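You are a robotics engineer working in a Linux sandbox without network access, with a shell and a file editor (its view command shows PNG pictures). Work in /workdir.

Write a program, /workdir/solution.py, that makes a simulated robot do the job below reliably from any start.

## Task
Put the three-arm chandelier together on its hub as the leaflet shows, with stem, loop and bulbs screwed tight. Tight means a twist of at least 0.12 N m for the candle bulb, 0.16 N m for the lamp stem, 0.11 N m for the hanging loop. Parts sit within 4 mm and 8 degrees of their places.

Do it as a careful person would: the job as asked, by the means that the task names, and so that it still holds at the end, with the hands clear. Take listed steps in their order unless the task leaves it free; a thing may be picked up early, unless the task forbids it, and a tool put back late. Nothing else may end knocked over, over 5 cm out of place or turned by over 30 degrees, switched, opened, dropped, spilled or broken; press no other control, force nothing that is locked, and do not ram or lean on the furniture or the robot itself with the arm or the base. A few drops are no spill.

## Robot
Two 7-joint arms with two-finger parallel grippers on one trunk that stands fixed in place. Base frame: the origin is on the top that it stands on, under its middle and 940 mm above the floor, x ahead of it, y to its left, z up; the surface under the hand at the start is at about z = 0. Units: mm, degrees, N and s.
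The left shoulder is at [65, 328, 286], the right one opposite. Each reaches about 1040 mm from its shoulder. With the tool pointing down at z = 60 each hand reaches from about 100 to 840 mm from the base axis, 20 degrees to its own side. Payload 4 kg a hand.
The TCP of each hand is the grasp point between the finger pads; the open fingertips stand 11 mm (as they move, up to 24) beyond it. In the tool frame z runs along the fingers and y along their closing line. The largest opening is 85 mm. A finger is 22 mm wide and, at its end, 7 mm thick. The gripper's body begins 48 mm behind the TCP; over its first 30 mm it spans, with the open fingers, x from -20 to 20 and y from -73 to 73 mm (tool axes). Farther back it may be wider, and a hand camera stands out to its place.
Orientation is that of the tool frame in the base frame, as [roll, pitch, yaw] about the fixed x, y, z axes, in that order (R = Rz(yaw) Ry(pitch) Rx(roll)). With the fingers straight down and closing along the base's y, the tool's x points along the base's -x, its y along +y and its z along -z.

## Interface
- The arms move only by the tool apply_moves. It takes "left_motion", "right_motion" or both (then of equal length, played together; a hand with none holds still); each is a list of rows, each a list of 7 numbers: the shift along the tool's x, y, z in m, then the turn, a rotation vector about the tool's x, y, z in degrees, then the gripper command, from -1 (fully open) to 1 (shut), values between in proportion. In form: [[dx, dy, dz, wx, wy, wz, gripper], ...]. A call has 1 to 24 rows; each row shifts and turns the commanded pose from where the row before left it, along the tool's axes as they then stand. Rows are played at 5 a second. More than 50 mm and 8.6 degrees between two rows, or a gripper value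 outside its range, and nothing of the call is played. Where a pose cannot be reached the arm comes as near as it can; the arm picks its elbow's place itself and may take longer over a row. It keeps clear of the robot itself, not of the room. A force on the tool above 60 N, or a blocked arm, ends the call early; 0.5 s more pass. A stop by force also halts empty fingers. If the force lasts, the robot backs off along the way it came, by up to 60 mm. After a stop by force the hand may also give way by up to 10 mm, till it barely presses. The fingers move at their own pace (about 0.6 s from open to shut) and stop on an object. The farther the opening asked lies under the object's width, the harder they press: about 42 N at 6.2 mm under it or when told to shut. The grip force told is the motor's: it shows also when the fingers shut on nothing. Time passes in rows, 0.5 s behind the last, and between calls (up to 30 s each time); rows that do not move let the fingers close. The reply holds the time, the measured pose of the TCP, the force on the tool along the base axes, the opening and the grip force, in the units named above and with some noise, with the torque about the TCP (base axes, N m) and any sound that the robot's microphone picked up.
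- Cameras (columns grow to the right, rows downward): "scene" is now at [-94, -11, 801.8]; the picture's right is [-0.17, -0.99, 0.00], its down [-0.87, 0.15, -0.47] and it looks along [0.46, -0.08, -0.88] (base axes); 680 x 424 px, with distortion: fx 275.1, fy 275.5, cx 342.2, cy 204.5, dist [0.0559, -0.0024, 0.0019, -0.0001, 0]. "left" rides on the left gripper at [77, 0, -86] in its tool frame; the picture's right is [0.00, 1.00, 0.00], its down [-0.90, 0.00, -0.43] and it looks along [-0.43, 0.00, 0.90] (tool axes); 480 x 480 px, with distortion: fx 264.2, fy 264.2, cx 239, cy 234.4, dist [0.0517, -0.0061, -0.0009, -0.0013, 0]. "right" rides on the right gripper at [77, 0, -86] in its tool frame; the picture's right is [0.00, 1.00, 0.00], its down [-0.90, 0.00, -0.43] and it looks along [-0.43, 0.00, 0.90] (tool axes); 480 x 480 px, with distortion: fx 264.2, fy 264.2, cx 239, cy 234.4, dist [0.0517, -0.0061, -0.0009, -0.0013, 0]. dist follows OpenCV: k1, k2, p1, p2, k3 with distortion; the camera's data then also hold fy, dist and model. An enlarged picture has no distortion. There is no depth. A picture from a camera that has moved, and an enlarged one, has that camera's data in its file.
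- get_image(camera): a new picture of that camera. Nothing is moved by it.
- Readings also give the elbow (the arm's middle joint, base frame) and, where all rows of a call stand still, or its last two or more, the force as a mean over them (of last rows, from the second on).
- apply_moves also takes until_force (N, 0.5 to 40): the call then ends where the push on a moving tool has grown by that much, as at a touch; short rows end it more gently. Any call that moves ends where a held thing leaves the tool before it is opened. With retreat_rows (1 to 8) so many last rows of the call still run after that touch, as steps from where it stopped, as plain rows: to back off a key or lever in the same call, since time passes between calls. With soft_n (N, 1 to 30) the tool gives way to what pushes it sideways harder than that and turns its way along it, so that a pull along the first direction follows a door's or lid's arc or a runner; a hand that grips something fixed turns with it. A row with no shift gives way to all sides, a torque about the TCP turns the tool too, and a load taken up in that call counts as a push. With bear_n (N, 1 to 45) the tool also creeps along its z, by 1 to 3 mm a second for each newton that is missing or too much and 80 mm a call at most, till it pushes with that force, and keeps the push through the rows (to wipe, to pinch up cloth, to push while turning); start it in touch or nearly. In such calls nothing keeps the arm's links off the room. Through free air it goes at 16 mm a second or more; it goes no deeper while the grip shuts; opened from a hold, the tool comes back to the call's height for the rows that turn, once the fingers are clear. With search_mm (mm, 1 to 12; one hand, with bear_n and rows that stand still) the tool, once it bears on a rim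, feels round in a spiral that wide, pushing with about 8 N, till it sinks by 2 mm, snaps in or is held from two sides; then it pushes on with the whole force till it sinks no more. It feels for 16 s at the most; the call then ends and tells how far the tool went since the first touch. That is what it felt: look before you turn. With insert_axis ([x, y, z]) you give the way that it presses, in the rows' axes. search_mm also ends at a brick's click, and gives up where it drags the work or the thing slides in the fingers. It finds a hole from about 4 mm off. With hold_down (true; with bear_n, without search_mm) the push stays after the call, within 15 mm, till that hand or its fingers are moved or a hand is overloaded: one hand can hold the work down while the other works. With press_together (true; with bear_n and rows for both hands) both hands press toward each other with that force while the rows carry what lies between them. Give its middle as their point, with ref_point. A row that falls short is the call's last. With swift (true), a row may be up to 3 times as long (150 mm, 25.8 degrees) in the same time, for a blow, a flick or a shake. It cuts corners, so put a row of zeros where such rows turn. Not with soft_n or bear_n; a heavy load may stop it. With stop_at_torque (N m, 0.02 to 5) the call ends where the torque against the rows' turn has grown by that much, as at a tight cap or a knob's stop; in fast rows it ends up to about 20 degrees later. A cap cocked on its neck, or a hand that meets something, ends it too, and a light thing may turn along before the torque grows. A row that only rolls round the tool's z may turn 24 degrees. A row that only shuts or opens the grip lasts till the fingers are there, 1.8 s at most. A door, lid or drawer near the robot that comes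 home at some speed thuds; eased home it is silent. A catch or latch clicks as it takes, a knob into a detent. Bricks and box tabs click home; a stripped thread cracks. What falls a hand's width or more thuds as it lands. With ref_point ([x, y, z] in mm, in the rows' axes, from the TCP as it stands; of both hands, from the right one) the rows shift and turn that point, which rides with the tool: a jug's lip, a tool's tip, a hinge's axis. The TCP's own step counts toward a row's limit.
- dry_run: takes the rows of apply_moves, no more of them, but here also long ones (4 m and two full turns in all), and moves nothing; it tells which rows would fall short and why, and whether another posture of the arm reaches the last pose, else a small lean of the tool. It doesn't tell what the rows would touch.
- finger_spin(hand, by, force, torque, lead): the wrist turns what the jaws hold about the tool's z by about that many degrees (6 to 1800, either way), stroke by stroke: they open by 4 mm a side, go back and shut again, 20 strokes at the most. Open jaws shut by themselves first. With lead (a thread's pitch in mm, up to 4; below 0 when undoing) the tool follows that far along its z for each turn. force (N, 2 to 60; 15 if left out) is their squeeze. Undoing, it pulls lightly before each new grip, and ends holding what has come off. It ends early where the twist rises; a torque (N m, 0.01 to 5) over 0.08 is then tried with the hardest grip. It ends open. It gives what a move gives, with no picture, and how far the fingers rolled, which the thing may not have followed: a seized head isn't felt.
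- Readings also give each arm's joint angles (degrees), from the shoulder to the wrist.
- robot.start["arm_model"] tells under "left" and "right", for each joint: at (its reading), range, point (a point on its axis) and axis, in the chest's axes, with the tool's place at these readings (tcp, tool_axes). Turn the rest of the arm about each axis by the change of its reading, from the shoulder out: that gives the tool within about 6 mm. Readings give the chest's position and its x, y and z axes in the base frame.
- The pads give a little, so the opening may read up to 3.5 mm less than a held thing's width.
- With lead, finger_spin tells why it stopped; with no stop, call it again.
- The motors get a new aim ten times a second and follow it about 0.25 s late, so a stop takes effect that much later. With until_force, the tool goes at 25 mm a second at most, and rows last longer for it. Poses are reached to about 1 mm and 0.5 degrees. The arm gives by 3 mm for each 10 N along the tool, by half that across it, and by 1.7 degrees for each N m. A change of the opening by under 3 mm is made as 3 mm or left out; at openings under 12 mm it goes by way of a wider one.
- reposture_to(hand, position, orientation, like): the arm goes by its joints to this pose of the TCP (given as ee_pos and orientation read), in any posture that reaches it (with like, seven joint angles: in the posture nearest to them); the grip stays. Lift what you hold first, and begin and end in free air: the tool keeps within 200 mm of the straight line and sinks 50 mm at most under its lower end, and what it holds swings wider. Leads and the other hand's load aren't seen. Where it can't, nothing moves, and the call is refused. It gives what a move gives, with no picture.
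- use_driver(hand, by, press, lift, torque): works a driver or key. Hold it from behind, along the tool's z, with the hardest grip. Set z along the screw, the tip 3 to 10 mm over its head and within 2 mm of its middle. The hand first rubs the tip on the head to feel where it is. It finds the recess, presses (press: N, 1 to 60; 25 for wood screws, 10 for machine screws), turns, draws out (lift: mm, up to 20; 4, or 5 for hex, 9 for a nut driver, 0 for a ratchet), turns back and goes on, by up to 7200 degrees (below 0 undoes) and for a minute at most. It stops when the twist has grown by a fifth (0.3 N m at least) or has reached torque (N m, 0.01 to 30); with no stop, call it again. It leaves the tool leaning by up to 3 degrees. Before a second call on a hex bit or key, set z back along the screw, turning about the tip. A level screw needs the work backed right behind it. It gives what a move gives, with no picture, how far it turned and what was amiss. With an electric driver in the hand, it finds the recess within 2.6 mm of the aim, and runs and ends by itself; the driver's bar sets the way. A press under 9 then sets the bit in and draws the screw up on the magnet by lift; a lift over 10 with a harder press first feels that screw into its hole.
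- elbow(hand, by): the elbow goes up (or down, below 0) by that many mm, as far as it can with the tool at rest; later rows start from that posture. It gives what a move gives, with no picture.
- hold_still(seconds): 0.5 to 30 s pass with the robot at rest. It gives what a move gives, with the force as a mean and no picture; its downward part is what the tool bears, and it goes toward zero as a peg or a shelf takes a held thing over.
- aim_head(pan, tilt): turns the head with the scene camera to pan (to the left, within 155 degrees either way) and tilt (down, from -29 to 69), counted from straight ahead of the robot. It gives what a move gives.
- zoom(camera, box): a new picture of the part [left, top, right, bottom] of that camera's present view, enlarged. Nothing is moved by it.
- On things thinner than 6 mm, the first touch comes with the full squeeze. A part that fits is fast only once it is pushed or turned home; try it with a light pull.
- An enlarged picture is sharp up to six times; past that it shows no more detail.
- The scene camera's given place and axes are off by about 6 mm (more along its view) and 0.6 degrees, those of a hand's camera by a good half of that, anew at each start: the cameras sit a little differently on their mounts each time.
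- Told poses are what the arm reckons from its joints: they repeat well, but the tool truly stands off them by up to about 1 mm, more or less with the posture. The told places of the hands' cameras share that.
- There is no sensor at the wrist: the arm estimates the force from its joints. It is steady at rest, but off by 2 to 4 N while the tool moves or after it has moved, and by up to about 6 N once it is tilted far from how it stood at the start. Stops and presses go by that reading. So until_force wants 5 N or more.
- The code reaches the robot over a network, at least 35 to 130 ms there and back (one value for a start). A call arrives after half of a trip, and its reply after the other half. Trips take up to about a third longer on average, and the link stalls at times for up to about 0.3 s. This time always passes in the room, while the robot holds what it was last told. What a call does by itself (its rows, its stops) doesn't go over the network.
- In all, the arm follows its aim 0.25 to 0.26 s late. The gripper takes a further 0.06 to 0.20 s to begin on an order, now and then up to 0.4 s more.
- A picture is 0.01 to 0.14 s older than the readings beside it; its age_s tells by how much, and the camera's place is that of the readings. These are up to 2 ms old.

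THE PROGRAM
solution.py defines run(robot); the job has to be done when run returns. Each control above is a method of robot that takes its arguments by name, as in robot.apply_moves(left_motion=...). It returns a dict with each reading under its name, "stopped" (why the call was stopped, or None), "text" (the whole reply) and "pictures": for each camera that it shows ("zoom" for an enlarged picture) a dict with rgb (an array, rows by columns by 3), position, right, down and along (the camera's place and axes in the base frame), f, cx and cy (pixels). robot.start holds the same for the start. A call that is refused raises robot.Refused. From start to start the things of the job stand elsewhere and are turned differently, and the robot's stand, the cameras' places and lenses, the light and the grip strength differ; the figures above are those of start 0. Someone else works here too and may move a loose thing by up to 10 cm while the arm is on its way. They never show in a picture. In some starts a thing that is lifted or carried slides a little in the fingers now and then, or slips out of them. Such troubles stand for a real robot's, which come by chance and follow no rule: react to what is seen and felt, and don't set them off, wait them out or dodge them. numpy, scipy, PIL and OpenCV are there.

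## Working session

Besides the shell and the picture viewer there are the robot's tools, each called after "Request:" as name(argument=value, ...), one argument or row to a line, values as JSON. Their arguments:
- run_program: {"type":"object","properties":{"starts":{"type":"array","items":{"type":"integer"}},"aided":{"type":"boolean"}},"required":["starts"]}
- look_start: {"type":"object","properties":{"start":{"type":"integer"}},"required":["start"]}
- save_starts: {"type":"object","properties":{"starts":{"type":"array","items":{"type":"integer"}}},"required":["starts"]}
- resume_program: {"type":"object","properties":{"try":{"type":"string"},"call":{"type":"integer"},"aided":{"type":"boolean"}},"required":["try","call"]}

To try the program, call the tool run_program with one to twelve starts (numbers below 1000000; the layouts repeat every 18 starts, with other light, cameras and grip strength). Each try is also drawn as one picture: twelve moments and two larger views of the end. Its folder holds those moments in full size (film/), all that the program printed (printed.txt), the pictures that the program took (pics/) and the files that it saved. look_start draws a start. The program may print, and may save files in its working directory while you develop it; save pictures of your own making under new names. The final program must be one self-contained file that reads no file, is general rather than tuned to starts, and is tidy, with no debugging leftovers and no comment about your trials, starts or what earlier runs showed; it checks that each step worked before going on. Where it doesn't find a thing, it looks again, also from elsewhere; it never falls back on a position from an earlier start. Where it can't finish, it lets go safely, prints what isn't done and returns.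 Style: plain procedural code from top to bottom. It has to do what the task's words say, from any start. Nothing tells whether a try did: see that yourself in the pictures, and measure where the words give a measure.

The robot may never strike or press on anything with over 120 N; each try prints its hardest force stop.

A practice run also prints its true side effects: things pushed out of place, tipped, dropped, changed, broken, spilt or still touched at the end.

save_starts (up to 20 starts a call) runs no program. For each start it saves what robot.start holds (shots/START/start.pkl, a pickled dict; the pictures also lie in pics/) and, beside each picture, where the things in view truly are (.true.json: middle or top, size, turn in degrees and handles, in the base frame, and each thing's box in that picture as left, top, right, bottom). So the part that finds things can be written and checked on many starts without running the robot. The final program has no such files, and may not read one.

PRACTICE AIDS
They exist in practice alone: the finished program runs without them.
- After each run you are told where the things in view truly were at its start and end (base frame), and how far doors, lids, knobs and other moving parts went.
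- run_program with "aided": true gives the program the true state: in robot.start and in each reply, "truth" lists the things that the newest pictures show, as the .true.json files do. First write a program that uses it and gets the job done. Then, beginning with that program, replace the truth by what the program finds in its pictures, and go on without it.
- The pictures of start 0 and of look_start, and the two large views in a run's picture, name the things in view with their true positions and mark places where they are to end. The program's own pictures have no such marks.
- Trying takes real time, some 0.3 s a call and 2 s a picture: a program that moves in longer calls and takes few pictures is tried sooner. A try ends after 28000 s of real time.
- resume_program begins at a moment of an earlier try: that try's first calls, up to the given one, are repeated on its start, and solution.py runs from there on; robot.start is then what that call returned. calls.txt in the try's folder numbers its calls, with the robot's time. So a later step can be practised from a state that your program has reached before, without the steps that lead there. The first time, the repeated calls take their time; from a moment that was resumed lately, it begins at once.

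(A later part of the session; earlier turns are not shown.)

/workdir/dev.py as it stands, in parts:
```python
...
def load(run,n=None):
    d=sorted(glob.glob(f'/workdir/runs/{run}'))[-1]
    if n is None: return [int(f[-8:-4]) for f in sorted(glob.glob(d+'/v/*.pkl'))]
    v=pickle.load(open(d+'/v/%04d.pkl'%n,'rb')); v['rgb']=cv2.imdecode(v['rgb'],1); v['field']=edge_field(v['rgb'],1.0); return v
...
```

```bash
cd /workdir && cat src/40_grips.py src/50_moves.py devtail.py
```

```text
# ---------------------------------------------------------------- choosing grips
# A grip is the tool's pose in the part's frame. The jaws close on a line of the part (the z axis of a pose).
# A hold gives that pose, the stretch of the line that the pads touch, the width there and a cost; then what is
# tried: places on the line, slants of the tool against it, turns round it and depths by which the tips pass it.

AXIS = np.eye(4)
ALL_ROUND = range(0, 360, 15)
FROM_ABOVE = (0, 10, -10)
FROM_ASIDE = [side * slant for slant in range(45, 151, 15) for side in (1, -1)]
ENDWISE = [end + slant for end in (0, 180) for slant in (0, 10, -10, 20, -20, 30, -30, 42, -42)]
EDGEWISE = (90, -90, 82, -82, 98, -98)
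HOLDS = {
    "arm": [(shift(3, 0, 0), (0, 7.8), 14, 0, (4,), FROM_ABOVE, (0,), (3.3, 2.3, 1.5)),
            (shift(SOCKET_X, 0, 0), (10, 59), 19, 0, (36, 26, 46, 56), FROM_ASIDE, range(0, 360, 10), (10, 7.5, 5, 3.5)),
            (frame(X, Z, (61.7, 0, -18.5)), (-9, 9), 9, 0.8, (0,), FROM_ASIDE, EDGEWISE, (8, 6, 4, 3)),
            (frame(X - 0.46 * Z, Z, (47.5, 0, -15.4)), (-9, 9), 9, 1.2, (0,), FROM_ASIDE, EDGEWISE, (8, 6, 4, 3)),
            (AXIS, (-20, -2), 8, 2.5, (-14,), FROM_ASIDE, (90, -90), (5, 3))],
    "cover": [(AXIS, (0, 9), 58, 0, (9.5, 8, 6.5, 5, 11, 12.5, 14), ENDWISE, ALL_ROUND, (8, 4))],
    "stem": [(AXIS, (50, 54), 32, 0, (50,), FROM_ABOVE, ALL_ROUND, (4.5,)),
             (AXIS, (33, 54), 32, 0, (41, 34, 48, 28, 55, 60), FROM_ASIDE, ALL_ROUND, (12, 9, 6, 4)),
             (AXIS, (0, 4), 26, 2, (2, -4), FROM_ASIDE, ALL_ROUND, (10, 6)),
             (AXIS, (72, 91), 18, 1, (81.5,), FROM_ASIDE, ALL_ROUND, (10, 6))],
    "loop": [(AXIS, (18, 51), 7, 0, (33,), FROM_ABOVE, (0, 180), (11.5,)),
             (AXIS, (0, 8), 24, 0, (4, -2, 8), FROM_ASIDE, ALL_ROUND, (9, 6, 4)),
             (frame(Y, X, 33 * Z), (-1, 1), 37, 0.5, (0,), ENDWISE, ALL_ROUND, (6, 4.5, 3.5, 2.5))],
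    "cup": [(AXIS, (0, 13), 52, 0, (10, 8.5, 7, 11.5, 13, 14.5, 16, 3), ENDWISE, ALL_ROUND, (8, 4))],
    "sleeve": [(AXIS, (0, 46), 27, 0, (32, 38, 44, 23, 14, 6), range(-135, 136, 15), ALL_ROUND, (11, 8, 5.5, 4))],
    "bulb": [(AXIS, (42, 54), 35, 0, (47,), FROM_ABOVE, ALL_ROUND, (11,)),
             (AXIS, (42, 54), 35, 0, (46, 40, 53, 58), FROM_ASIDE, ALL_ROUND, (12, 9, 6, 4)),
             (AXIS, (3, 12), 11, 1.5, (1,), FROM_ASIDE, ALL_ROUND, (9, 6))],
}
# A part can be fitted from a grip that slants at most this much and leaves it free up to this height.
FITTING_GRIP = {"arm": (14, -2.5), "cover": (50, 0), "stem": (12, 35), "loop": (12, 14), "cup": (50, -1),
                "sleeve": (50, 13), "bulb": (12, 25)}
FLAT = ("arm", "loop")
HOVER = 120.0


def ready(kind, grip, width):
    """Whether a part can be fitted from this grip."""
    slant, height = FITTING_GRIP[kind]
    return (angle_between(grip[:3, 2], -Z) <= slant
            and carry(grip, fingertip(width) * Z)[2] - 11 * abs(grip[2, 0]) >= height)


@lru_cache(None)
def grips(kind):
    """The grips on a kind of part, their widths, and a cost that grows as they get less firm."""
    made = []
    for base, stretch, width, hold_cost, places, slants, turns, depths in HOLDS[kind]:
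        line = np.arange(*stretch, 0.5)[:, None] * Z
        for z, slant, depth in product(places, slants, depths):
            plain = shift(0, 0, z) @ turn(Y, slant) @ frame(-Z, X) @ shift(0, 0, depth - fingertip(width))
            across, _, ahead = carry(inverse(plain), line).T
            firm = np.sort(np.clip(np.minimum((11 - abs(across)) / 4, (fingertip(width) - ahead) / 7), 0, 1))[-14:].mean()
            cost = hold_cost + 6 * (1 - firm) ** 2 + 0.01 * abs(z - places[0]) + 0.04 * (depths[0] - depth)
            for k, angle in enumerate(turns if firm > 0.25 else ()):
                grip = base @ turn(Z, angle) @ plain
                if k == 0 or kind in FLAT:
                    clear = hand_gap(grip, width + 6, skin(kind)[::2], HOVER) > 1
                    off = angle_between(grip[:3, 2], -Z)
                    passing = off / 25 if ready(kind, grip, width) else 3 + abs(off - 95) / 60 + 0.1 * grip[2, 0]
                if clear:
                    made.append((grip, width, cost + passing))
    return [np.array(column) for column in zip(*made)]


def squared(kind, grip):
    """The same grip, counted so that the jaws close along the y of a round part."""
    return grip if kind in FLAT else turn(Z, 90 - np.degrees(np.arctan2(grip[1, 1], grip[0, 1]))) @ grip


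def crowding(room, enough):
    """A cost for having less than enough room."""
    return np.inf if room < 0.6 else 4 * max(1 - room / enough, 0) ** 2


def takers(kind, grip, width):
    """The grips (cost, grip, width) with which the other hand can take over from a squared grip, the best first."""
    return takers_after(kind, tuple(squared(kind, grip).round(4).ravel()), width)


@lru_cache(2000)
def takers_after(kind, given, given_width):
    given = np.reshape(given, (4, 4))
    every, widths, costs = grips(kind)
    found = []
    for k in np.flatnonzero((every[:, 2, 2] < -0.999) & (abs(every[:, 0, 0] * every[:, 1, 0]) < 0.01)):
        if 70 < angle_between(given[:3, 2], -Z) and ready(kind, every[k], widths[k]):
            room = min(hand_gap(A, a + 12, carry(B, hand_skin(b, 6)), HOVER) for (A, a), (B, b) in
                       permutations([(given, given_width), (every[k], widths[k])]))
            if room > 2:
                found.append((costs[k] + crowding(room, 7), every[k], widths[k]))
    return sorted(found, key=lambda taker: taker[0])


def bodies(*left_out):
    return [(thing["kind"], thing["pose"]) for thing in things if not any(thing is other for other in left_out)]


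def cloud(some):
    """Points on these bodies, but for the stands' plates, and on the columns of the robot."""
    a, z = np.mgrid[0:2 * np.pi:0.2, 0:340:10].reshape(2, -1)
    feet = [(state["shoulder"][:2], LIMB_RADIUS + 3) for state in hands.values()] + [((0, 0), 62)]
    return np.concatenate([carry(T, skin(kind)[skin(kind)[:, 2] > 10.5] if kind in STANDS else skin(kind))
                           for kind, T in some]
                          + [np.c_[x + r * np.cos(a), y + r * np.sin(a), z] for (x, y), r in feet])


def straying(tool, width):
    """A cost for reaching low and far beyond the boards, where things may stand that were not seen."""
    corners = carry(tool, hand_skin(width, 500))
    beyond = (corners[:, :2] @ link["area"][:, :2].T + link["area"][:, 2]).max(1)
    return (max((beyond - corners[:, 2] / 2).max() - 20, 0) / 60) ** 2


def floor_gap(tool, width, others):
    points = carry(tool, hand_skin(width, 12))
    points = points[points[:, 2] < 30]
    return (points[:, 2] - floor_under(points, others, 2)).min(initial=20)


def ways_of_seeing(kind, T):
    """The poses that stand for a resting part: a round one with its x upward, a sleeve either way up."""
    if kind not in FLAT:
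        T = frame(T[:3, 2], Z + 0.02 * X, T[:3, 3])
    return [T, T @ shift(0, 0, bounds(kind)[1][2]) @ turn(X, 180)] if kind == "sleeve" else [T]


def pick_cost(plan, others, points):
    """The cost of what is in the way of a pick; sets the opening for it."""
    kind, tool, width = plan["part"]["kind"], plan["pose"] @ plan["grip"], plan["width"]
    cost = crowding(floor_gap(tool, width, others) + 1, 3.2)
    if cost < np.inf:
        options = [(crowding(floor_gap(tool, width + extra, others), 2.2) + 5 / extra
                    + crowding(hand_gap(tool, width + extra, points, HOVER), 6), width + extra) for extra in (14, 7)]
        cost, plan["opening"] = cost + min(options)[0], min(options)[1]
    if cost < np.inf:
        cost += crowding(hand_gap(tool, width, points), 2.5) + straying(tool, plan["opening"])
        tall = points[points[:, 2] > 56]
        for raised in way_up(tool) if tool[2, 3] < 80 else ():
            load = carry(plan["grip"] @ inverse(raised), tall)
            load = load[box_distance(load, *bounds(kind)) < 10]
            room = min(hand_gap(raised, plan["opening"], tall[::2]), surface_distance(kind, load).min(initial=10))
            cost += min(crowding(room, 10), 6)
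        if not ready(kind, plan["grip"], width):
            after = takers(kind, plan["grip"], width)
            cost += 0.5 * after[0][0] if after else 6
    return cost


def way_up(tool):
    """Poses on the way out of a grip: a little up, back along the tool, and up again."""
    return [shift(0, 0, rise) @ tool @ shift(0, 0, -back)
            for rise, back in ((15, 0), (15, 30), (15, 60), (15, 90), (15, HOVER), (60, HOVER), (120, HOVER))]


def pick_plans(parts, usable, near=None):
    """Yields ways to pick up one of the parts with one of these hands, the best first.

    If near is given, the tool keeps close to that orientation.
    """
    queue, order = [], count()
    for part in parts:
        every, widths, costs = grips(part["kind"])
        others = around(bodies(part), middle(part["kind"], part["pose"]), 260)
        points = cloud(others)
        pinned = any(gap(part["kind"], shift(0, 0, rise) @ part["pose"], *other) < -2.5
                     for other in others if other[0] in PARTS for rise in (6, 12, 20))
        for T, hand in product(ways_of_seeing(part["kind"], part["pose"]), usable):
            tools = T @ every
            lean = np.degrees(np.arccos(np.clip(-tools[:, 2, 2], -1, 1)))
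            reach = np.linalg.norm(wrist_at(hand, tools) - hands[hand]["shoulder"], axis=1)
            lowest = (tools[:, 2, 3] + tools[:, 2, 2] * fingertip(widths) - 11 * abs(tools[:, 2, 0])
                      - (widths / 2 + 10) * abs(tools[:, 2, 1]))
            cost = (costs + lean / 20 + np.maximum(abs(reach - 485) - 210, 0) / 20 + 8 * pinned
                    + np.clip((link["hub"]["pose"] - T)[:3, 3] @ OUTWARD[hand] / 100, 0, 1.5))
            fitting = (lean < 62) & (abs(reach - 485) < 230) & (lowest > -0.4)
            if near is not None:
                fitting &= (tools[:, :3, :3] * near[:3, :3]).sum((1, 2)) > 2.85
            queue += [(cost[k], next(order), dict(part=part, pose=T, hand=hand, grip=every[k], width=widths[k]),
                       (others, points)) for k in np.flatnonzero(fitting)]
    heapq.heapify(queue)
    while queue:
        cost, _, plan, scene = heapq.heappop(queue)
        if scene:
            heapq.heappush(queue, (cost + pick_cost(plan, *scene), next(order), plan, None))
        elif cost < np.inf:
            yield dict(plan, cost=cost)


# ---------------------------------------------------------------- getting about

REST_POSTURE = [15, 12, 15, 85, 0, 85, 20]
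WATCH_POSTURE = [5, 14, 28, 112, -42, 85, -35]


def lamp():
    return [thing for thing in things if thing["state"] == "fitted"]


def hub_foot():
    return link["hub"]["pose"][:3, 3] * (1, 1, 0)


def raised(hand, tool):
    """The pose lifted to where the hand and its load pass over the lamp, and drawn in to stay in reach."""
    height = max([290.0] + [carry(part["pose"], skin(part["kind"]))[:, 2].max() + 95 for part in lamp()])
    tool = shift(0, 0, max(height - tool[2, 3], 0)) @ tool
    out = wrist_at(hand, tool) - hands[hand]["shoulder"]
    excess = np.hypot(*out[:2]) - np.sqrt(max(690 ** 2 - out[2] ** 2, 0))
    return shift(*-unit(out[:2]) * max(excess, 0), 0) @ tool


def in_reach(hand, legs):
    """Whether the arm can follow these legs, each a pose and the extra roll on the way to it."""
    path = [hands[hand]["aim"]]
    for goal, roll in legs:
        path += sweep(path[-1], goal, roll, 300, 50)
    rows = rows_along(path[:25], hands[hand]["opening"])
    return "every row is in reach" in call("dry_run", **{hand + "_motion": rows})["text"]


def route(hand, goal, *later):
    """A path over the lamp to the goal, from which the later poses are in reach; None if there is none."""
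    state = hands[hand]
    here = state["aim"]
    up, over = raised(hand, here), raised(hand, goal)
    wrist = state["joints"][6] * OUTWARD[hand][1] + roll_between(up, over)
    for roll in sorted((0, 360, -360), key=lambda roll: abs(wrist + roll)):
        legs = [(up, 0), (over, roll), (goal, 0)]
        if abs(wrist + roll) < 290 and in_reach(hand, legs + [(T, 0) for T in later]):
            return (sweep(here, up) + sweep(up, over, roll, swing=8.4) + [over] + sweep(over, goal, stride=35) + [goal])
    return None


def travel(hand, path):
    if not path:
        raise Trouble(f"the {hand} arm finds no way")
    stopped = play(hand, path)
    if stopped or apart(hands[hand]["tool"], path[-1])[0] > 6:
        raise Trouble(f"the {hand} arm did not arrive: {stopped or 'it fell short'}")


def reposture(hand, goal, posture):
    call("reposture_to", hand=hand, position=goal[:3, 3].tolist(), like=posture,
         orientation=Rotation.from_matrix(goal[:3, :3]).as_euler("xyz", degrees=True).tolist())
    hands[hand]["aim"] = goal


def park(hand, goal, posture):
    """Takes a hand to a pose in free air and the arm to a good posture there."""
    state = hands[hand]
    if max(apart(state["aim"], goal)) < 12:
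        return
    path = route(hand, goal)
    if path:
        travel(hand, path)
    else:
        glide(hand, shift(0, 0, 50) @ raised(hand, state["aim"]), 45)
        reposture(hand, shift(0, 0, 50) @ raised(hand, goal), posture)
        glide(hand, goal, 45)
    if abs(state["joints"] - posture).max() > 25:
        reposture(hand, goal, posture)


def rest_pose(hand):
    return frame(-Z, X, 380 * X + 520 * OUTWARD[hand] + 400 * Z)


def watch(hand):
    """Parks a hand on its own side, from where its camera looks at the lamp."""
    out = OUTWARD[hand]
    park(hand, frame(-Z - out, out, hub_foot() + 290 * out + 290 * Z), WATCH_POSTURE)



# ======== development only
import pickle as _pk, time as _time, os as _os
np.set_printoptions(precision=2,suppress=True,linewidth=200)
_log=open('log.txt','w'); _n=[0]; _clock=[0]; TRUTH=[None]
def note(*a): print('[%d %.0f]'%(_n[0],_clock[0]),*a,file=_log,flush=True)
def rpy(T): return Rotation.from_matrix(T[:3,:3]).as_euler('xyz',degrees=True)
_call=call
_STD=('clock','left_','right_','chest','head pan','left joints','right joints')
def call(control,**k):
    r=_call(control,**k); _n[0]+=1
    _clock[0]=r.get('clock',_clock[0])
    if r.get('truth'): TRUTH[0]=r['truth']
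    if control not in('zoom','dry_run','get_image'):
        h=k.get('hand') or ('left' if 'left_motion' in k else 'right')
        extra=[l for l in r['text'].split('\n') if not l.startswith(_STD)]
        s=hands[h]
        note('   .',control,h[0],{a:(len(b) if a.endswith('motion') else b) for a,b in k.items() if a not in('hand','position','orientation','like')},s['tool'][:3,3],'F',s['force'],'M',s['torque'],'w',s['width'],'g',r.get(h+'_grip_force'),'j7',s['joints'][6],r['stopped'] or '',extra or '')
    elif control=='dry_run' and 'every row' not in r['text']: note('   . dry',r['text'][:260])
    return r
_snap=snap; _views=[]
def snap(*a):
    v=_snap(*a); v['n']=_n[0]
    _os.makedirs('v',exist_ok=True)
    d={k:x for k,x in v.items() if k!='field'}; d['rgb']=cv2.imencode('.jpg',v['rgb'],[1,98,cv2.IMWRITE_JPEG_SAMPLING_FACTOR,cv2.IMWRITE_JPEG_SAMPLING_FACTOR_444])[1]; d['truth']=TRUTH[0]; d['state']=(hands,things,cameras)
    _pk.dump(d,open('v/%04d.pkl'%_n[0],'wb'))
    return v
def truth(name): return [(t['centre'],t['yaw'],t['tilt']) for t in TRUTH[0] or [] if name in t['name']]
```

```bash
cd /workdir; cat dev.py ed.py show.py; cat t2.py
```

```text
import glob,pickle,json,sys,time
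from PIL import Image
for _f in sorted(glob.glob('/workdir/src/*.py')): exec(compile(open(_f).read(),_f,'exec'),globals())
np.set_printoptions(precision=2,suppress=True,linewidth=160)
def mkview(p,hand=None,corr=np.eye(4)):
    told=pose(np.stack([p['right'],p['down'],p['along']],1),p['position'])
    return dict(rgb=p['rgb'],told=told,eye=told@corr,f=p['f'],centre=np.array([p['cx'],p['cy']]),hands=[],field=edge_field(p['rgb'],1.0),camera=hand)
def draw(view,items,scale=1,step=1.5):
    im=cv2.resize(view['rgb'],None,fx=scale,fy=scale,interpolation=cv2.INTER_CUBIC).copy()
    for n,(k,T) in enumerate(items):
        _,px,_=seen_outline(view,k,T,step)
        for u,v in (px+.5)*scale-.5: cv2.circle(im,(int(round(u*16)),int(round(v*16))),12,[(0,255,0),(255,0,255),(0,255,255),(255,255,0),(255,60,60)][n%5],-1,cv2.LINE_AA,4)
    return im
def sheet(ims,cols,out='/workdir/tmp/m.png',scale=1):
    h=max(i.shape[0] for i in ims);w=max(i.shape[1] for i in ims)
    M=np.zeros((h*((len(ims)+cols-1)//cols),w*cols,3),'u1')
    for k,i in enumerate(ims): M[k//cols*h:k//cols*h+i.shape[0],k%cols*w:k%cols*w+i.shape[1]]=i
    if scale!=1: M=cv2.resize(M,None,fx=scale,fy=scale,interpolation=cv2.INTER_AREA)
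    Image.fromarray(M).save(out)
def rpy(T): return Rotation.from_matrix(T[:3,:3]).as_euler('xyz',degrees=True)
def load(run,n=None):
    d=sorted(glob.glob(f'/workdir/runs/{run}'))[-1]
    if n is None: return [int(f[-8:-4]) for f in sorted(glob.glob(d+'/v/*.pkl'))]
    v=pickle.load(open(d+'/v/%04d.pkl'%n,'rb')); v['rgb']=cv2.imdecode(v['rgb'],1); v['field']=edge_field(v['rgb'],1.0); return v
def label(im,t): im=im.copy(); cv2.putText(im,str(t),(4,22),0,.7,(255,255,0),2); return im
RUNS=['023_start%d'%s for s in (0,2,3,4,5,6,7,8,9,10,11,12)]
def cload(run,n):
    v=load(run,n); C=pickle.load(open(f'/workdir/runs/{run}/cal.pkl','rb'))[0]
    v['eye']=v['eye']@C.get(v['camera'],np.eye(4)); return v
def alltruth(run):
    out={}
    for n in load(run):
        for t in pickle.load(open(f'/workdir/runs/{run}/v/%04d.pkl'%n,'rb'))['truth']: out[(t['name'],tuple(t['centre']))]=t
    return list(out.values())
def ortho(v,P,hx,hy,s=2):
    x,y=np.meshgrid(np.arange(-hx*s,hx*s+1)/s,np.arange(hy*s,-hy*s-1,-1)/s)
    im=cv2.remap(v['rgb'],project(v,carry(P,np.stack([x,y,0*x],-1))).astype('f4'),None,cv2.INTER_CUBIC)
    for a in range(-hx//20*20,hx+1,20):
        for b in range(-hy//20*20,hy+1,20): cv2.circle(im,((a+hx)*s,(hy-b)*s),2 if a%100==0 and b%100==0 else 1,(0,255,0) if a and b else (255,0,0),-1)
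    return im
def edit(f,*pairs):
    f='/workdir/'+f; s=open(f).read()
    for a,b in zip(pairs[::2],pairs[1::2]):
        if isinstance(a,tuple):
            i=s.index(a[0]); j=s.index(a[1],i+1) if a[1] else len(s); s=s[:i]+b+s[j:]
        else:
            assert a in s,(f,a); s=s.replace(a,b,1)
    open(f,'w').write(s)
exec(open('/workdir/dev.py').read())
run=sys.argv[1]; cols=int(sys.argv[2]); sc=float(sys.argv[3]); N=load(run)
if len(sys.argv)>4: N=[n for n in N if any((int(a.split('-')[0])<=n<=int(a.split('-')[-1])) for a in sys.argv[4:])]
sheet([label(load(run,n)['rgb'],n) for n in N],cols,scale=sc)
exec(open('dev.py').read())
RUNS=['023_start%d'%s for s in (0,2,3,4,5,6,7,8,9,10,11,12)]
D={'left':[12,15,18,21,24,27,30],'right':[58,61,64,67,70,73,76]}
out={}
for run in RUNS[int(sys.argv[1])::2]:
    hub=pickle.load(open(f'runs/{run}/hub.pkl','rb')); t=time.time(); C={}; H={}
    for h in HANDS:
        V=[]; corr=np.eye(4); sc=[]
        for n in D[h]:
            v=load(run,n); v['eye']=v['eye']@corr; V.append(v)
            if len(V)==1:
                hub=max(guesses(v,hub[:3,3],['hub'],span=15),key=lambda g:g[0])[2]
                hub,s=fit(V,'hub',hub,2,slack=(10,10,5,.5,.5,15)); sc.append(s); continue
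            (hub,),s,c=fit_all(V,[('hub',hub,(10,10,10,1,1,5))],4 if len(V)<4 else 2,loose={h:(4,4,4,.5,.5,.5)})
            for u in V: u['eye']=u['eye']@c[h]
            corr=corr@c[h]; sc.append(agreement([v],'hub',hub))
        (hub,),s,c=fit_all(V,[('hub',hub,(10,10,10,1,1,5))],.5,loose={h:(4,4,4,.5,.5,.5)}); corr=corr@c[h]
        C[h]=corr; H[h]=hub
        print(run[4:],h[0],np.array(sc),corr[:3,3],rpy(corr),hub[:3,3],rpy(hub),round(time.time()-t,1),flush=True)
    pickle.dump((C,H),open(f'runs/{run}/cal.pkl','wb'))
```

```bash
cd /workdir && cat exp0.py exp1.py exp2.py t5.py t7.py; ls runs | tail -30; ls shots
```

```text
DOWN=frame(-Z,-X)
def begin(robot):
    st=robot.start
    class R0: start=_pk.load(open('/workdir/shots/0/start.pkl','rb'))
    connect(R0); link['robot']=robot; take_readings(st)
    c=_pk.load(open('/workdir/tmp/corr0.pkl','rb'))
    for h in HANDS: hands[h]['correction']=c[h]; hands[h]['aim']=hands[h]['tool']; hands[h]['opening']=0 if st[h+'_grip_force']>5 else hands[h]['width']
def go(h,*goals):
    for G in goals:
        for e in (0,360,-360):
            rows=rows_along([hands[h]['aim'],*sweep(hands[h]['aim'],G,e,100,30)],hands[h]['opening'])
            if 'every row' in call('dry_run',**{h+'_motion':rows})['text']: break
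        else: note('NO WAY'); e=0
        play(h,sweep(hands[h]['aim'],G,e))
P=_pk.load(open('/workdir/tmp/P0.pkl','rb'))
HUB=shift(357.3,1.6,82)@turn(Z,178.1)
def look_pose(h,target,az,el,dist):
    # camera at azimuth az / elevation el from the target, camera side up
    d=np.array([np.cos(np.radians(az))*np.cos(np.radians(el)),np.sin(np.radians(az))*np.cos(np.radians(el)),np.sin(np.radians(el))])
    T=frame(-d,Z)@turn(Y,12); T[:3,3]=np.array(target)+d*dist-T[:3,:3]@hands[h]['mount'][:3,3]; return T
def d6(A,B): D=inverse(A)@B; return np.r_[D[:3,3],rpy(D)]
def still(h,n,**k): return call('apply_moves',**{h+'_motion':[[0,0,0,0,0,0,float(np.clip(1-hands[h]['opening']/42.5,-1,1))]]*n},**k)
def watch(h):
    s=1 if h=='left' else -1
    return frame(unit(np.array([0,-s*.4,-1])),s*Y,(390,s*300,250))
def head_snap(target,size):
    p=_pk.load(open('/workdir/shots/0/start.pkl','rb'))['pictures']['scene']
    cam=dict(eye=camera_pose(p),f=p['f'],centre=np.array([p['cx'],p['cy']]))
    u,v=project(cam,np.asarray(target,float)); half=max(36,cam['f']*size/2/carry(inverse(cam['eye']),target)[2])
    return enlarge('scene',[u-half*1.6,v-half,u+half*1.6,v+half])
def three(h,target,size):
    return [snap(h,target,size),snap(OTHER[h],target,size),head_snap(target,size)]
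def LOOSE(h): return {OTHER[h]:(2,2,2,.1,.1,.1),'scene':(8,8,8,.3,.3,.3)}
def settle_to(h,G,**k):
    r=play(h,sweep(hands[h]['aim'],G,stride=25)+[G],**k); return r
def measure(h,kind,inh,tkind,Tt,seat,doubt=2):
    T=hands[h]['tool']@inh; c=(T[:3,3]+carry(Tt,seat))/2+Z*10
    V=three(h,c,130)
    if 'sc' in link: V[2]['eye']=V[2]['eye']@link['sc']
    else: V=V[:2]
    (T,Tt),s,c=fit_all(V,[(kind,T,(3,3,3,4,4,4)),(tkind,Tt,(2,2,2,1,1,1))],doubt,loose=LOOSE(h))
    inh=inverse(hands[h]['tool'])@T
    note('M',kind,np.round(s,2),'rel',carry(inverse(Tt@shift(*seat)),T[:3,3]),'inh',inh[:3,3],np.degrees(inh[:2,2]),'target',carry(Tt,seat),np.degrees(Tt[:2,2]))
    return inh,Tt
def keep(**k):
    try: d=_pk.load(open('/workdir/tmp/keep.pkl','rb'))
    except Exception: d={}
    d.update(k); _pk.dump(d,open('/workdir/tmp/keep.pkl','wb')); return d
def tool_for(h,inh,place,axis):
    now=hands[h]['tool']@inh
    return frame(axis,now[:3,0],place)@inverse(inh)
def watch(h):
    s=1 if h=='left' else -1
    return frame(unit(np.array([0,-s*1.,-1])),s*Y,(380,s*260,290))
def pick_pass(kind,T,zg,ztcp,op,R,op2,flip=1,depth=60):
    g,r='right','left'
    c=carry(T,(0,0,zg)); G=frame(-Z,T[:3,2]*flip,(c[0],c[1],ztcp))
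    hands[g]['opening']=op
    go(g,shift(0,0,200)@G); glide(g,shift(0,0,80)@G); still(g,1)
    T2,s=fit([snap(g,middle(kind,T),140)],kind,T,2,slack=(.3,5,5,10,1,1) if kind!='loop' else (5,.3,5,1,10,1)); note('E moved',d6(T,T2),s); T=T2
    c=carry(T,(0,0,zg)); G=frame(-Z,T[:3,2]*flip,(c[0],c[1],ztcp))
    glide(g,shift(0,0,25)@G);glide(g,G,until_force=10); set_fingers(g,0)
    inh=inverse(hands[g]['tool'])@T
    glide(g,shift(0,0,230)@G)
    W=frame((0,1,-1),np.array((0,1,1))*flip,(400,200,220))
    hands[r]['opening']=op2
    if R is None:
        Pp=W@inh; RR=frame(-Pp[:3,2],-X,carry(Pp,(0,0,depth)))
    else:
        RR=W@inh@R
        if RR[2,0]<0 and abs(RR[2,0])>.4 or RR[0,0]>.5: R=R@turn(Z,180); RR=W@inh@R
    go(r,RR@shift(0,0,-100))
    go(g,shift(0,0,50)@W,W); still(g,1)
    T=hands[g]['tool']@inh
    T2,s=fit([snap(r,middle(kind,T),140),snap(g,middle(kind,T),140)],kind,T,2,slack=(3,3,3,4,4,4),loose={g:(1.5,1.5,1.5,.1,.1,.1)}); note('E at handover',d6(T,T2),s); T=T2
    RR=frame(-T[:3,2],-X,carry(T,(0,0,depth))) if R is None else T@R
    glide(r,RR@shift(0,0,-60)); glide(r,RR,until_force=8); still(r,1)
    three(r,middle(kind,T),200)
    set_fingers(r,0); still(g,1); inh=inverse(hands[r]['tool'])@T
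    set_fingers(g,op); glide(g,hands[g]['aim']@shift(0,0,-90)); go(g,watch(g))
    return inh
def strokes(h,kind,op,lead,n,tq=0.25):
    for k in range(n):
        A=hands[h]['aim']
        r=play(h,[A@turn(Z,a)@shift(0,0,a/360*lead) for a in np.linspace(0,180,19)[1:]],stop_at_torque=tq)
        snap(OTHER[h],hands[h]['tool'][:3,3]-Z*30,170); note('E',k,[t for t in truth(kind) if t[0][2]>100],truth('lamp hub'),'rolled',rpy(inverse(A)@hands[h]['tool'])[2])
        if r: break
        set_fingers(h,op); A=hands[h]['aim']
        play(h,[A@turn(Z,-a) for a in np.linspace(0,180,9)[1:]]); set_fingers(h,0)
def curve(h,kind,steps,lim=.5):
    for st in steps:
        G=hands[h]['aim']@turn(Z,st)
        r=_call('apply_moves',left_motion=rows_along([hands[h]['aim'],G,G],hands[h]['opening'])); hands[h]['aim']=G; _n[0]+=1
        snap('right',hands[h]['tool'][:3,3]-30*Z,400)
        note('E',st,'tool yaw %.1f'%rpy(hands[h]['tool'])[2],'Mz',hands[h]['torque'][2],[t for t in truth(kind) if t[0][2]>100],truth('stem')[0][1],truth('lamp hub')[0][1],[l for l in r['text'].split('\n') if not l.startswith(_STD)])
        if hands[h]['torque'][2]>lim and st>0: break
def rundown(h,kind,op,lead):
    s=hands[h]; home=s['aim']; at=0; total=0
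    for k in range(60):
        if at>=179:
            set_fingers(h,op); A=s['aim']; play(h,[A@turn(Z,-a) for a in np.linspace(0,180,9)[1:]]); set_fingers(h,0); at-=180; total+=180
        P_=lambda a: home@turn(Z,a)@shift(0,0,(a+total)/360*lead)
        r=play(h,[P_(a) for a in np.arange(at+5,max(181,at+6),5)],stop_at_torque=float(max(.08,.3-s['torque'][2])))
        at=(rpy(inverse(home)@s['tool'])[2]+90)%360-90
        if r:
            at+=2; play(h,[P_(at)]*2); note('E stop at',total+at,s['torque'][2],'j7',s['joints'][6])
            if s['torque'][2]>.27: break
    held=s['torque'][2]; set_fingers(h,op); note('E twist',held-s['torque'][2]); set_fingers(h,0)
def go(h,*goals):
    for G in goals:
        for e in (0,360,-360):
            rows=rows_along([hands[h]['aim'],*sweep(hands[h]['aim'],G,e,100,30)],hands[h]['opening'])
            if 'every row' in call('dry_run',**{h+'_motion':rows})['text']: break
        else: note('NO WAY'); e=0
        play(h,sweep(hands[h]['aim'],G,e)+[G])
def repost(h,G,like):
    call('reposture_to',hand=h,position=G[:3,3].tolist(),orientation=rpy(G).tolist(),like=like); hands[h]['aim']=G
    note('J',hands[h]['joints'],hands[h]['elbow'])
def run(robot):
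    connect(robot); TRUTH[0]=robot.start['truth']
    for h in HANDS:
        o=OUTWARD[h]
        repost(h,frame(-Z,X,(380,0,400)+o*520),[30,15,0,85,0,80,0])
    V=snap('scene',(357,-50,60),450)
    hub=max([g for x in (220,360,500) for y in (-260,-120,20,160) for g in guesses(V,(x,y),['hub'])],key=lambda g:g[0])[2]; _pk.dump(hub,open('hub.pkl','wb')); hub=hub[:3,3]
    for x in (210,490):
        for y in (-300,0,300): snap('scene',(x,hub[1]+y,20),290)
    for h in HANDS:
        o=OUTWARD[h]; note('dance',h)
        for z,x,d in ((-Z,X,240),(-Z,X,90),(-Z,-o,90),(-Z,-X,90),(-Z,-X-o,240),(-Z-o*.6,-X,110),(-Z+X*.5,-o,110)):
            go(h,frame(z,x,hub)@shift(0,0,-d)); snap(h,hub+Z*5,110); note('J',hands[h]['joints'],hands[h]['elbow'])
        note('scan',h)
        for x,y in ((0,150),(-180,150),(-180,340),(0,340),(160,340),(160,150)):
            spot=np.array([hub[0]+x,hub[1],20])+o*y
            G=frame(-Z,X,spot+Z*370-X*x*.25)
            go(h,G); snap(h,spot,400); note('J',hands[h]['joints'],hands[h]['elbow'])
            if x==0: snap(h,hub+o*240,900)
        G=frame(-Z-o,o,hub*(1,1,0)+o*290+Z*290); go(h,G); note('J',hands[h]['joints'],hands[h]['elbow'])
        snap(h,hub+Z*5,110)
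        repost(h,G,[35,10,0,110,-45,80,-30]); snap(h,hub+Z*5,110)
def run(robot):
    connect(robot); TRUTH[0]=robot.start['truth']
    for h in HANDS: reposture(h,rest_pose(h),REST_POSTURE)
    snap('scene',(357,-50,60),450); hy=truth('lamp hub')[0][0][1] if truth('lamp hub') else 2
    link['hub']=dict(kind='hub',pose=shift(357,hy,82),state='fitted'); things.append(link['hub'])
    for y in (-250,250): snap('scene',(620,hy+y,40),480)
    for h in HANDS:
        for y in (130,340):
            G=frame(.45*X-Z,X,hub_foot()+100*X+y*OUTWARD[h]+390*Z); travel(h,route(h,G)); snap(h,G[:3,3],2000); note('J',hands[h]['joints'])
        watch(h); note('J',hands[h]['joints'])
exec(open('dev.py').read())
_fr=fit_resting; LOG=[]
def fit_resting(*a):
    r=_fr(*a); LOG.append((a[1],a[2],*r)); return r
PARTS=['arm']*3+['cover','stem','loop']+['cup']*3+['sleeve']*3+['bulb']*3
for run in RUNS[int(sys.argv[1])::2]:
    t=time.time(); TR=alltruth(run); hub=pickle.load(open(f'runs/{run}/cal.pkl','rb'))[1]['left']
    head=[cload(run,n) for n in range(4,10)]; scan=[cload(run,n) for n in (33,37,40,43,47,50,79,83,86,89,93,96)]; wide=[cload(run,n) for n in (34,80)]
    known=[('hub',hub)]
    known+=search(scan+wide,['arm board','trim board'],[hub[:3,3]+s*260*Y for s in (1,-1)],known)
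    known+=search(scan+wide,['jig'],[hub[:3,3]],[])
    _,s,c=fit_all(head,[(k,T,(.3,.3,.3,.05,.05,.05)) for k,T in known],8,loose={'scene':(8,8,8,.8,.8,.8)})
    for v in head: v['eye']=v['eye']@c['scene']
    print(run,[k for k,_ in known],np.array(s),round(time.time()-t)); LOG.clear()
    F=search(scan+head,PARTS,[(x,hub[1,3]+y) for x in range(130,620,120) for y in range(-420,421,120)],known)
    ok=0; S=[]
    for k,T in F:
        d=min(np.linalg.norm(middle(k,T)-t_['centre']) for t_ in TR if t_['name'].endswith(k)); s=[l[3] for l in LOG if l[2] is T][0]; S.append(s); ok+=d<3.5
        if d>=3.5 or s<.88: print('   ',k,middle(k,T),round(d,1),round(s,2))
    false=max([(round(l[3],2),l[0]) for l in LOG if min(np.linalg.norm(middle(l[0],l[2])-t_['centre']) for t_ in TR if t_['name'].endswith(l[0]))>4],default=None)
    print('  found',len(F),'ok',ok,'min',round(min(S),2),'fits',len(LOG),'best false',false,'t',round(time.time()-t),flush=True)
    pickle.dump(known+F,open(f'runs/{run}/world.pkl','wb'))
exec(open('dev.py').read())
_pc=pick_cost; NE=[0]
def pick_cost(*a): NE[0]+=1; return _pc(*a)
SEAT={'cover':8,'stem':24,'loop':124,'cup':9,'sleeve':12.5,'bulb':46.5}
t=time.time(); print({k:len(grips(k)[0]) for k in HOLDS},time.time()-t)
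for run in RUNS[int(sys.argv[1])::2]:
    W=pickle.load(open(f'runs/{run}/world.pkl','rb')); hands.update(load(run,3)['state'][0])
    things[:]=[dict(kind=k,pose=T,state='loose') for k,T in W]; link['hub']=things[0]; H=things[0]['pose']; hy=H[1,3]-2
    things+=[dict(kind=k,pose=shift(x,y+hy,0)@turn(Z,-1.6),state='standing') for k,x,y in(('leaflet',583,-251),('bowl',718,49),('beaker',482,458),('beaker',463,612))]
    link['area']=ConvexHull(np.concatenate([carry(T,skin(k))[:,:2] for k,T in W if k in STANDS])).equations; print(run); t=time.time(); out=[]
    for kind,n in [('arm',0),('arm',1),('arm',2),('cover',0),('stem',0),('loop',0)]+[(k,n) for k in('cup','sleeve','bulb') for n in range(3)]:
        NE[0]=0; parts=[x for x in things if x['kind']==kind and x['state']=='loose']
        p=next(pick_plans(parts,HANDS),None)
        if p is None: print('  NONE',kind,[middle(kind,x['pose']) for x in parts]); part=parts[0]
        else:
            part=p['part']; tool=p['pose']@p['grip']; P=carry(tool,hand_skin(p['opening'],5))-(0,hy,0)
            q=P[(P[:,1]>-415)&(P[:,1]<-95)]; leaf=((583+q[:,2]*.577-q[:,0])*.866).min(initial=99)
            tum=np.hypot(np.maximum(np.hypot(*(P[:,:2]-(482,458)).T)-40,0),np.maximum(P[:,2]-92,0)).min()
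            rdy=ready(kind,p['grip'],p['width']); g=hand_gap(tool,p['opening'],cloud(bodies(part)),HOVER)
            txt='%s%s%s%d/%.1f'%(kind[:2],p['hand'][0].upper(),'' if rdy else '>',angle_between(tool[:3,2],-Z),p['cost']); out.append(txt)
            if p['cost']>7.5 or min(leaf,tum)<15 or g<2.5: print('  ',txt,middle(kind,part['pose']).round(),'slant %d'%angle_between(p['grip'][:3,2],-Z),'tip',carry(p['grip'],fingertip(p['width'])*Z).round(),'open',p['opening']-p['width'],'gap %.1f leaf %d tum %d'%(g,leaf,tum),'stray %.1f'%straying(tool,p['opening']),NE[0])
        part['state']='fitted'; A=H@turn(Z,120*n)@shift(19,0,0)
        part['pose']=A if kind=='arm' else H@shift(0,0,SEAT[kind]) if kind in('cover','stem','loop') else A@shift(96,0,SEAT[kind])
    print(' ',*out,round(time.time()-t),flush=True)
008_start0
009_start0
010_start0
011_start0
012_start0
013_start0
014_start0
015_start0
016_start0
017_start0
018_start0
019_start0
020_start0
020_start1
021_start1
022_start1
023_start0
023_start10
023_start11
023_start12
023_start2
023_start3
023_start4
023_start5
023_start6
023_start7
023_start8
023_start9
024_start2
024_start4
0
1
10
11
12
13
18
19
2
3
36
37
4
5
6
7
8
9
```

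View /workdir/start0/pics/000_scene.png

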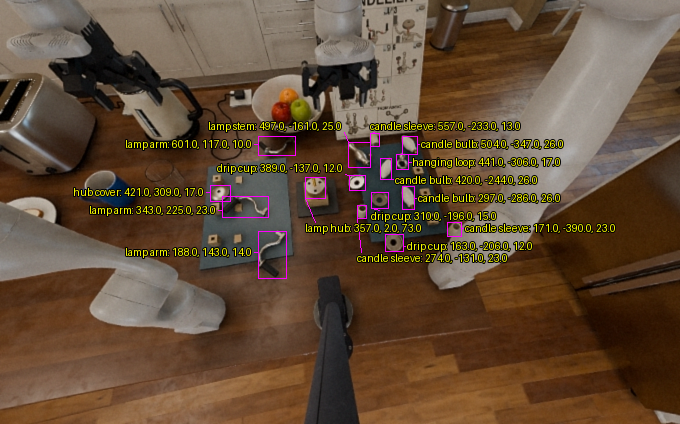

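```bash
cd /workdir && python3 show.py 023_start3 4 0.6 4-9 33 37 40 79 83 86 && python3 - <<'E'
import pickle
v=pickle.load(open('/workdir/runs/023_start3/v/0033.pkl','rb'))
for t in v['truth'][:3]: print(t)
E
```

```text
{'name': 'lamp arm', 'centre': [460.0, -9.0, 16.0], 'size': [120.0, 30.0, 86.0], 'yaw': 39.0, 'tilt': 96, 'foot_top_z': [-6.0, 38.0]}
{'name': 'drip cup', 'centre': [178.0, -146.0, 15.0], 'size': [52.0, 52.0, 13.0], 'yaw': -102.0, 'tilt': 0, 'foot_top_z': [9.0, 22.0]}
{'name': 'candle sleeve', 'centre': [541.0, -321.0, 23.0], 'size': [27.0, 27.0, 46.0], 'yaw': 159.0, 'tilt': 0, 'foot_top_z': [0.0, 46.0]}
```

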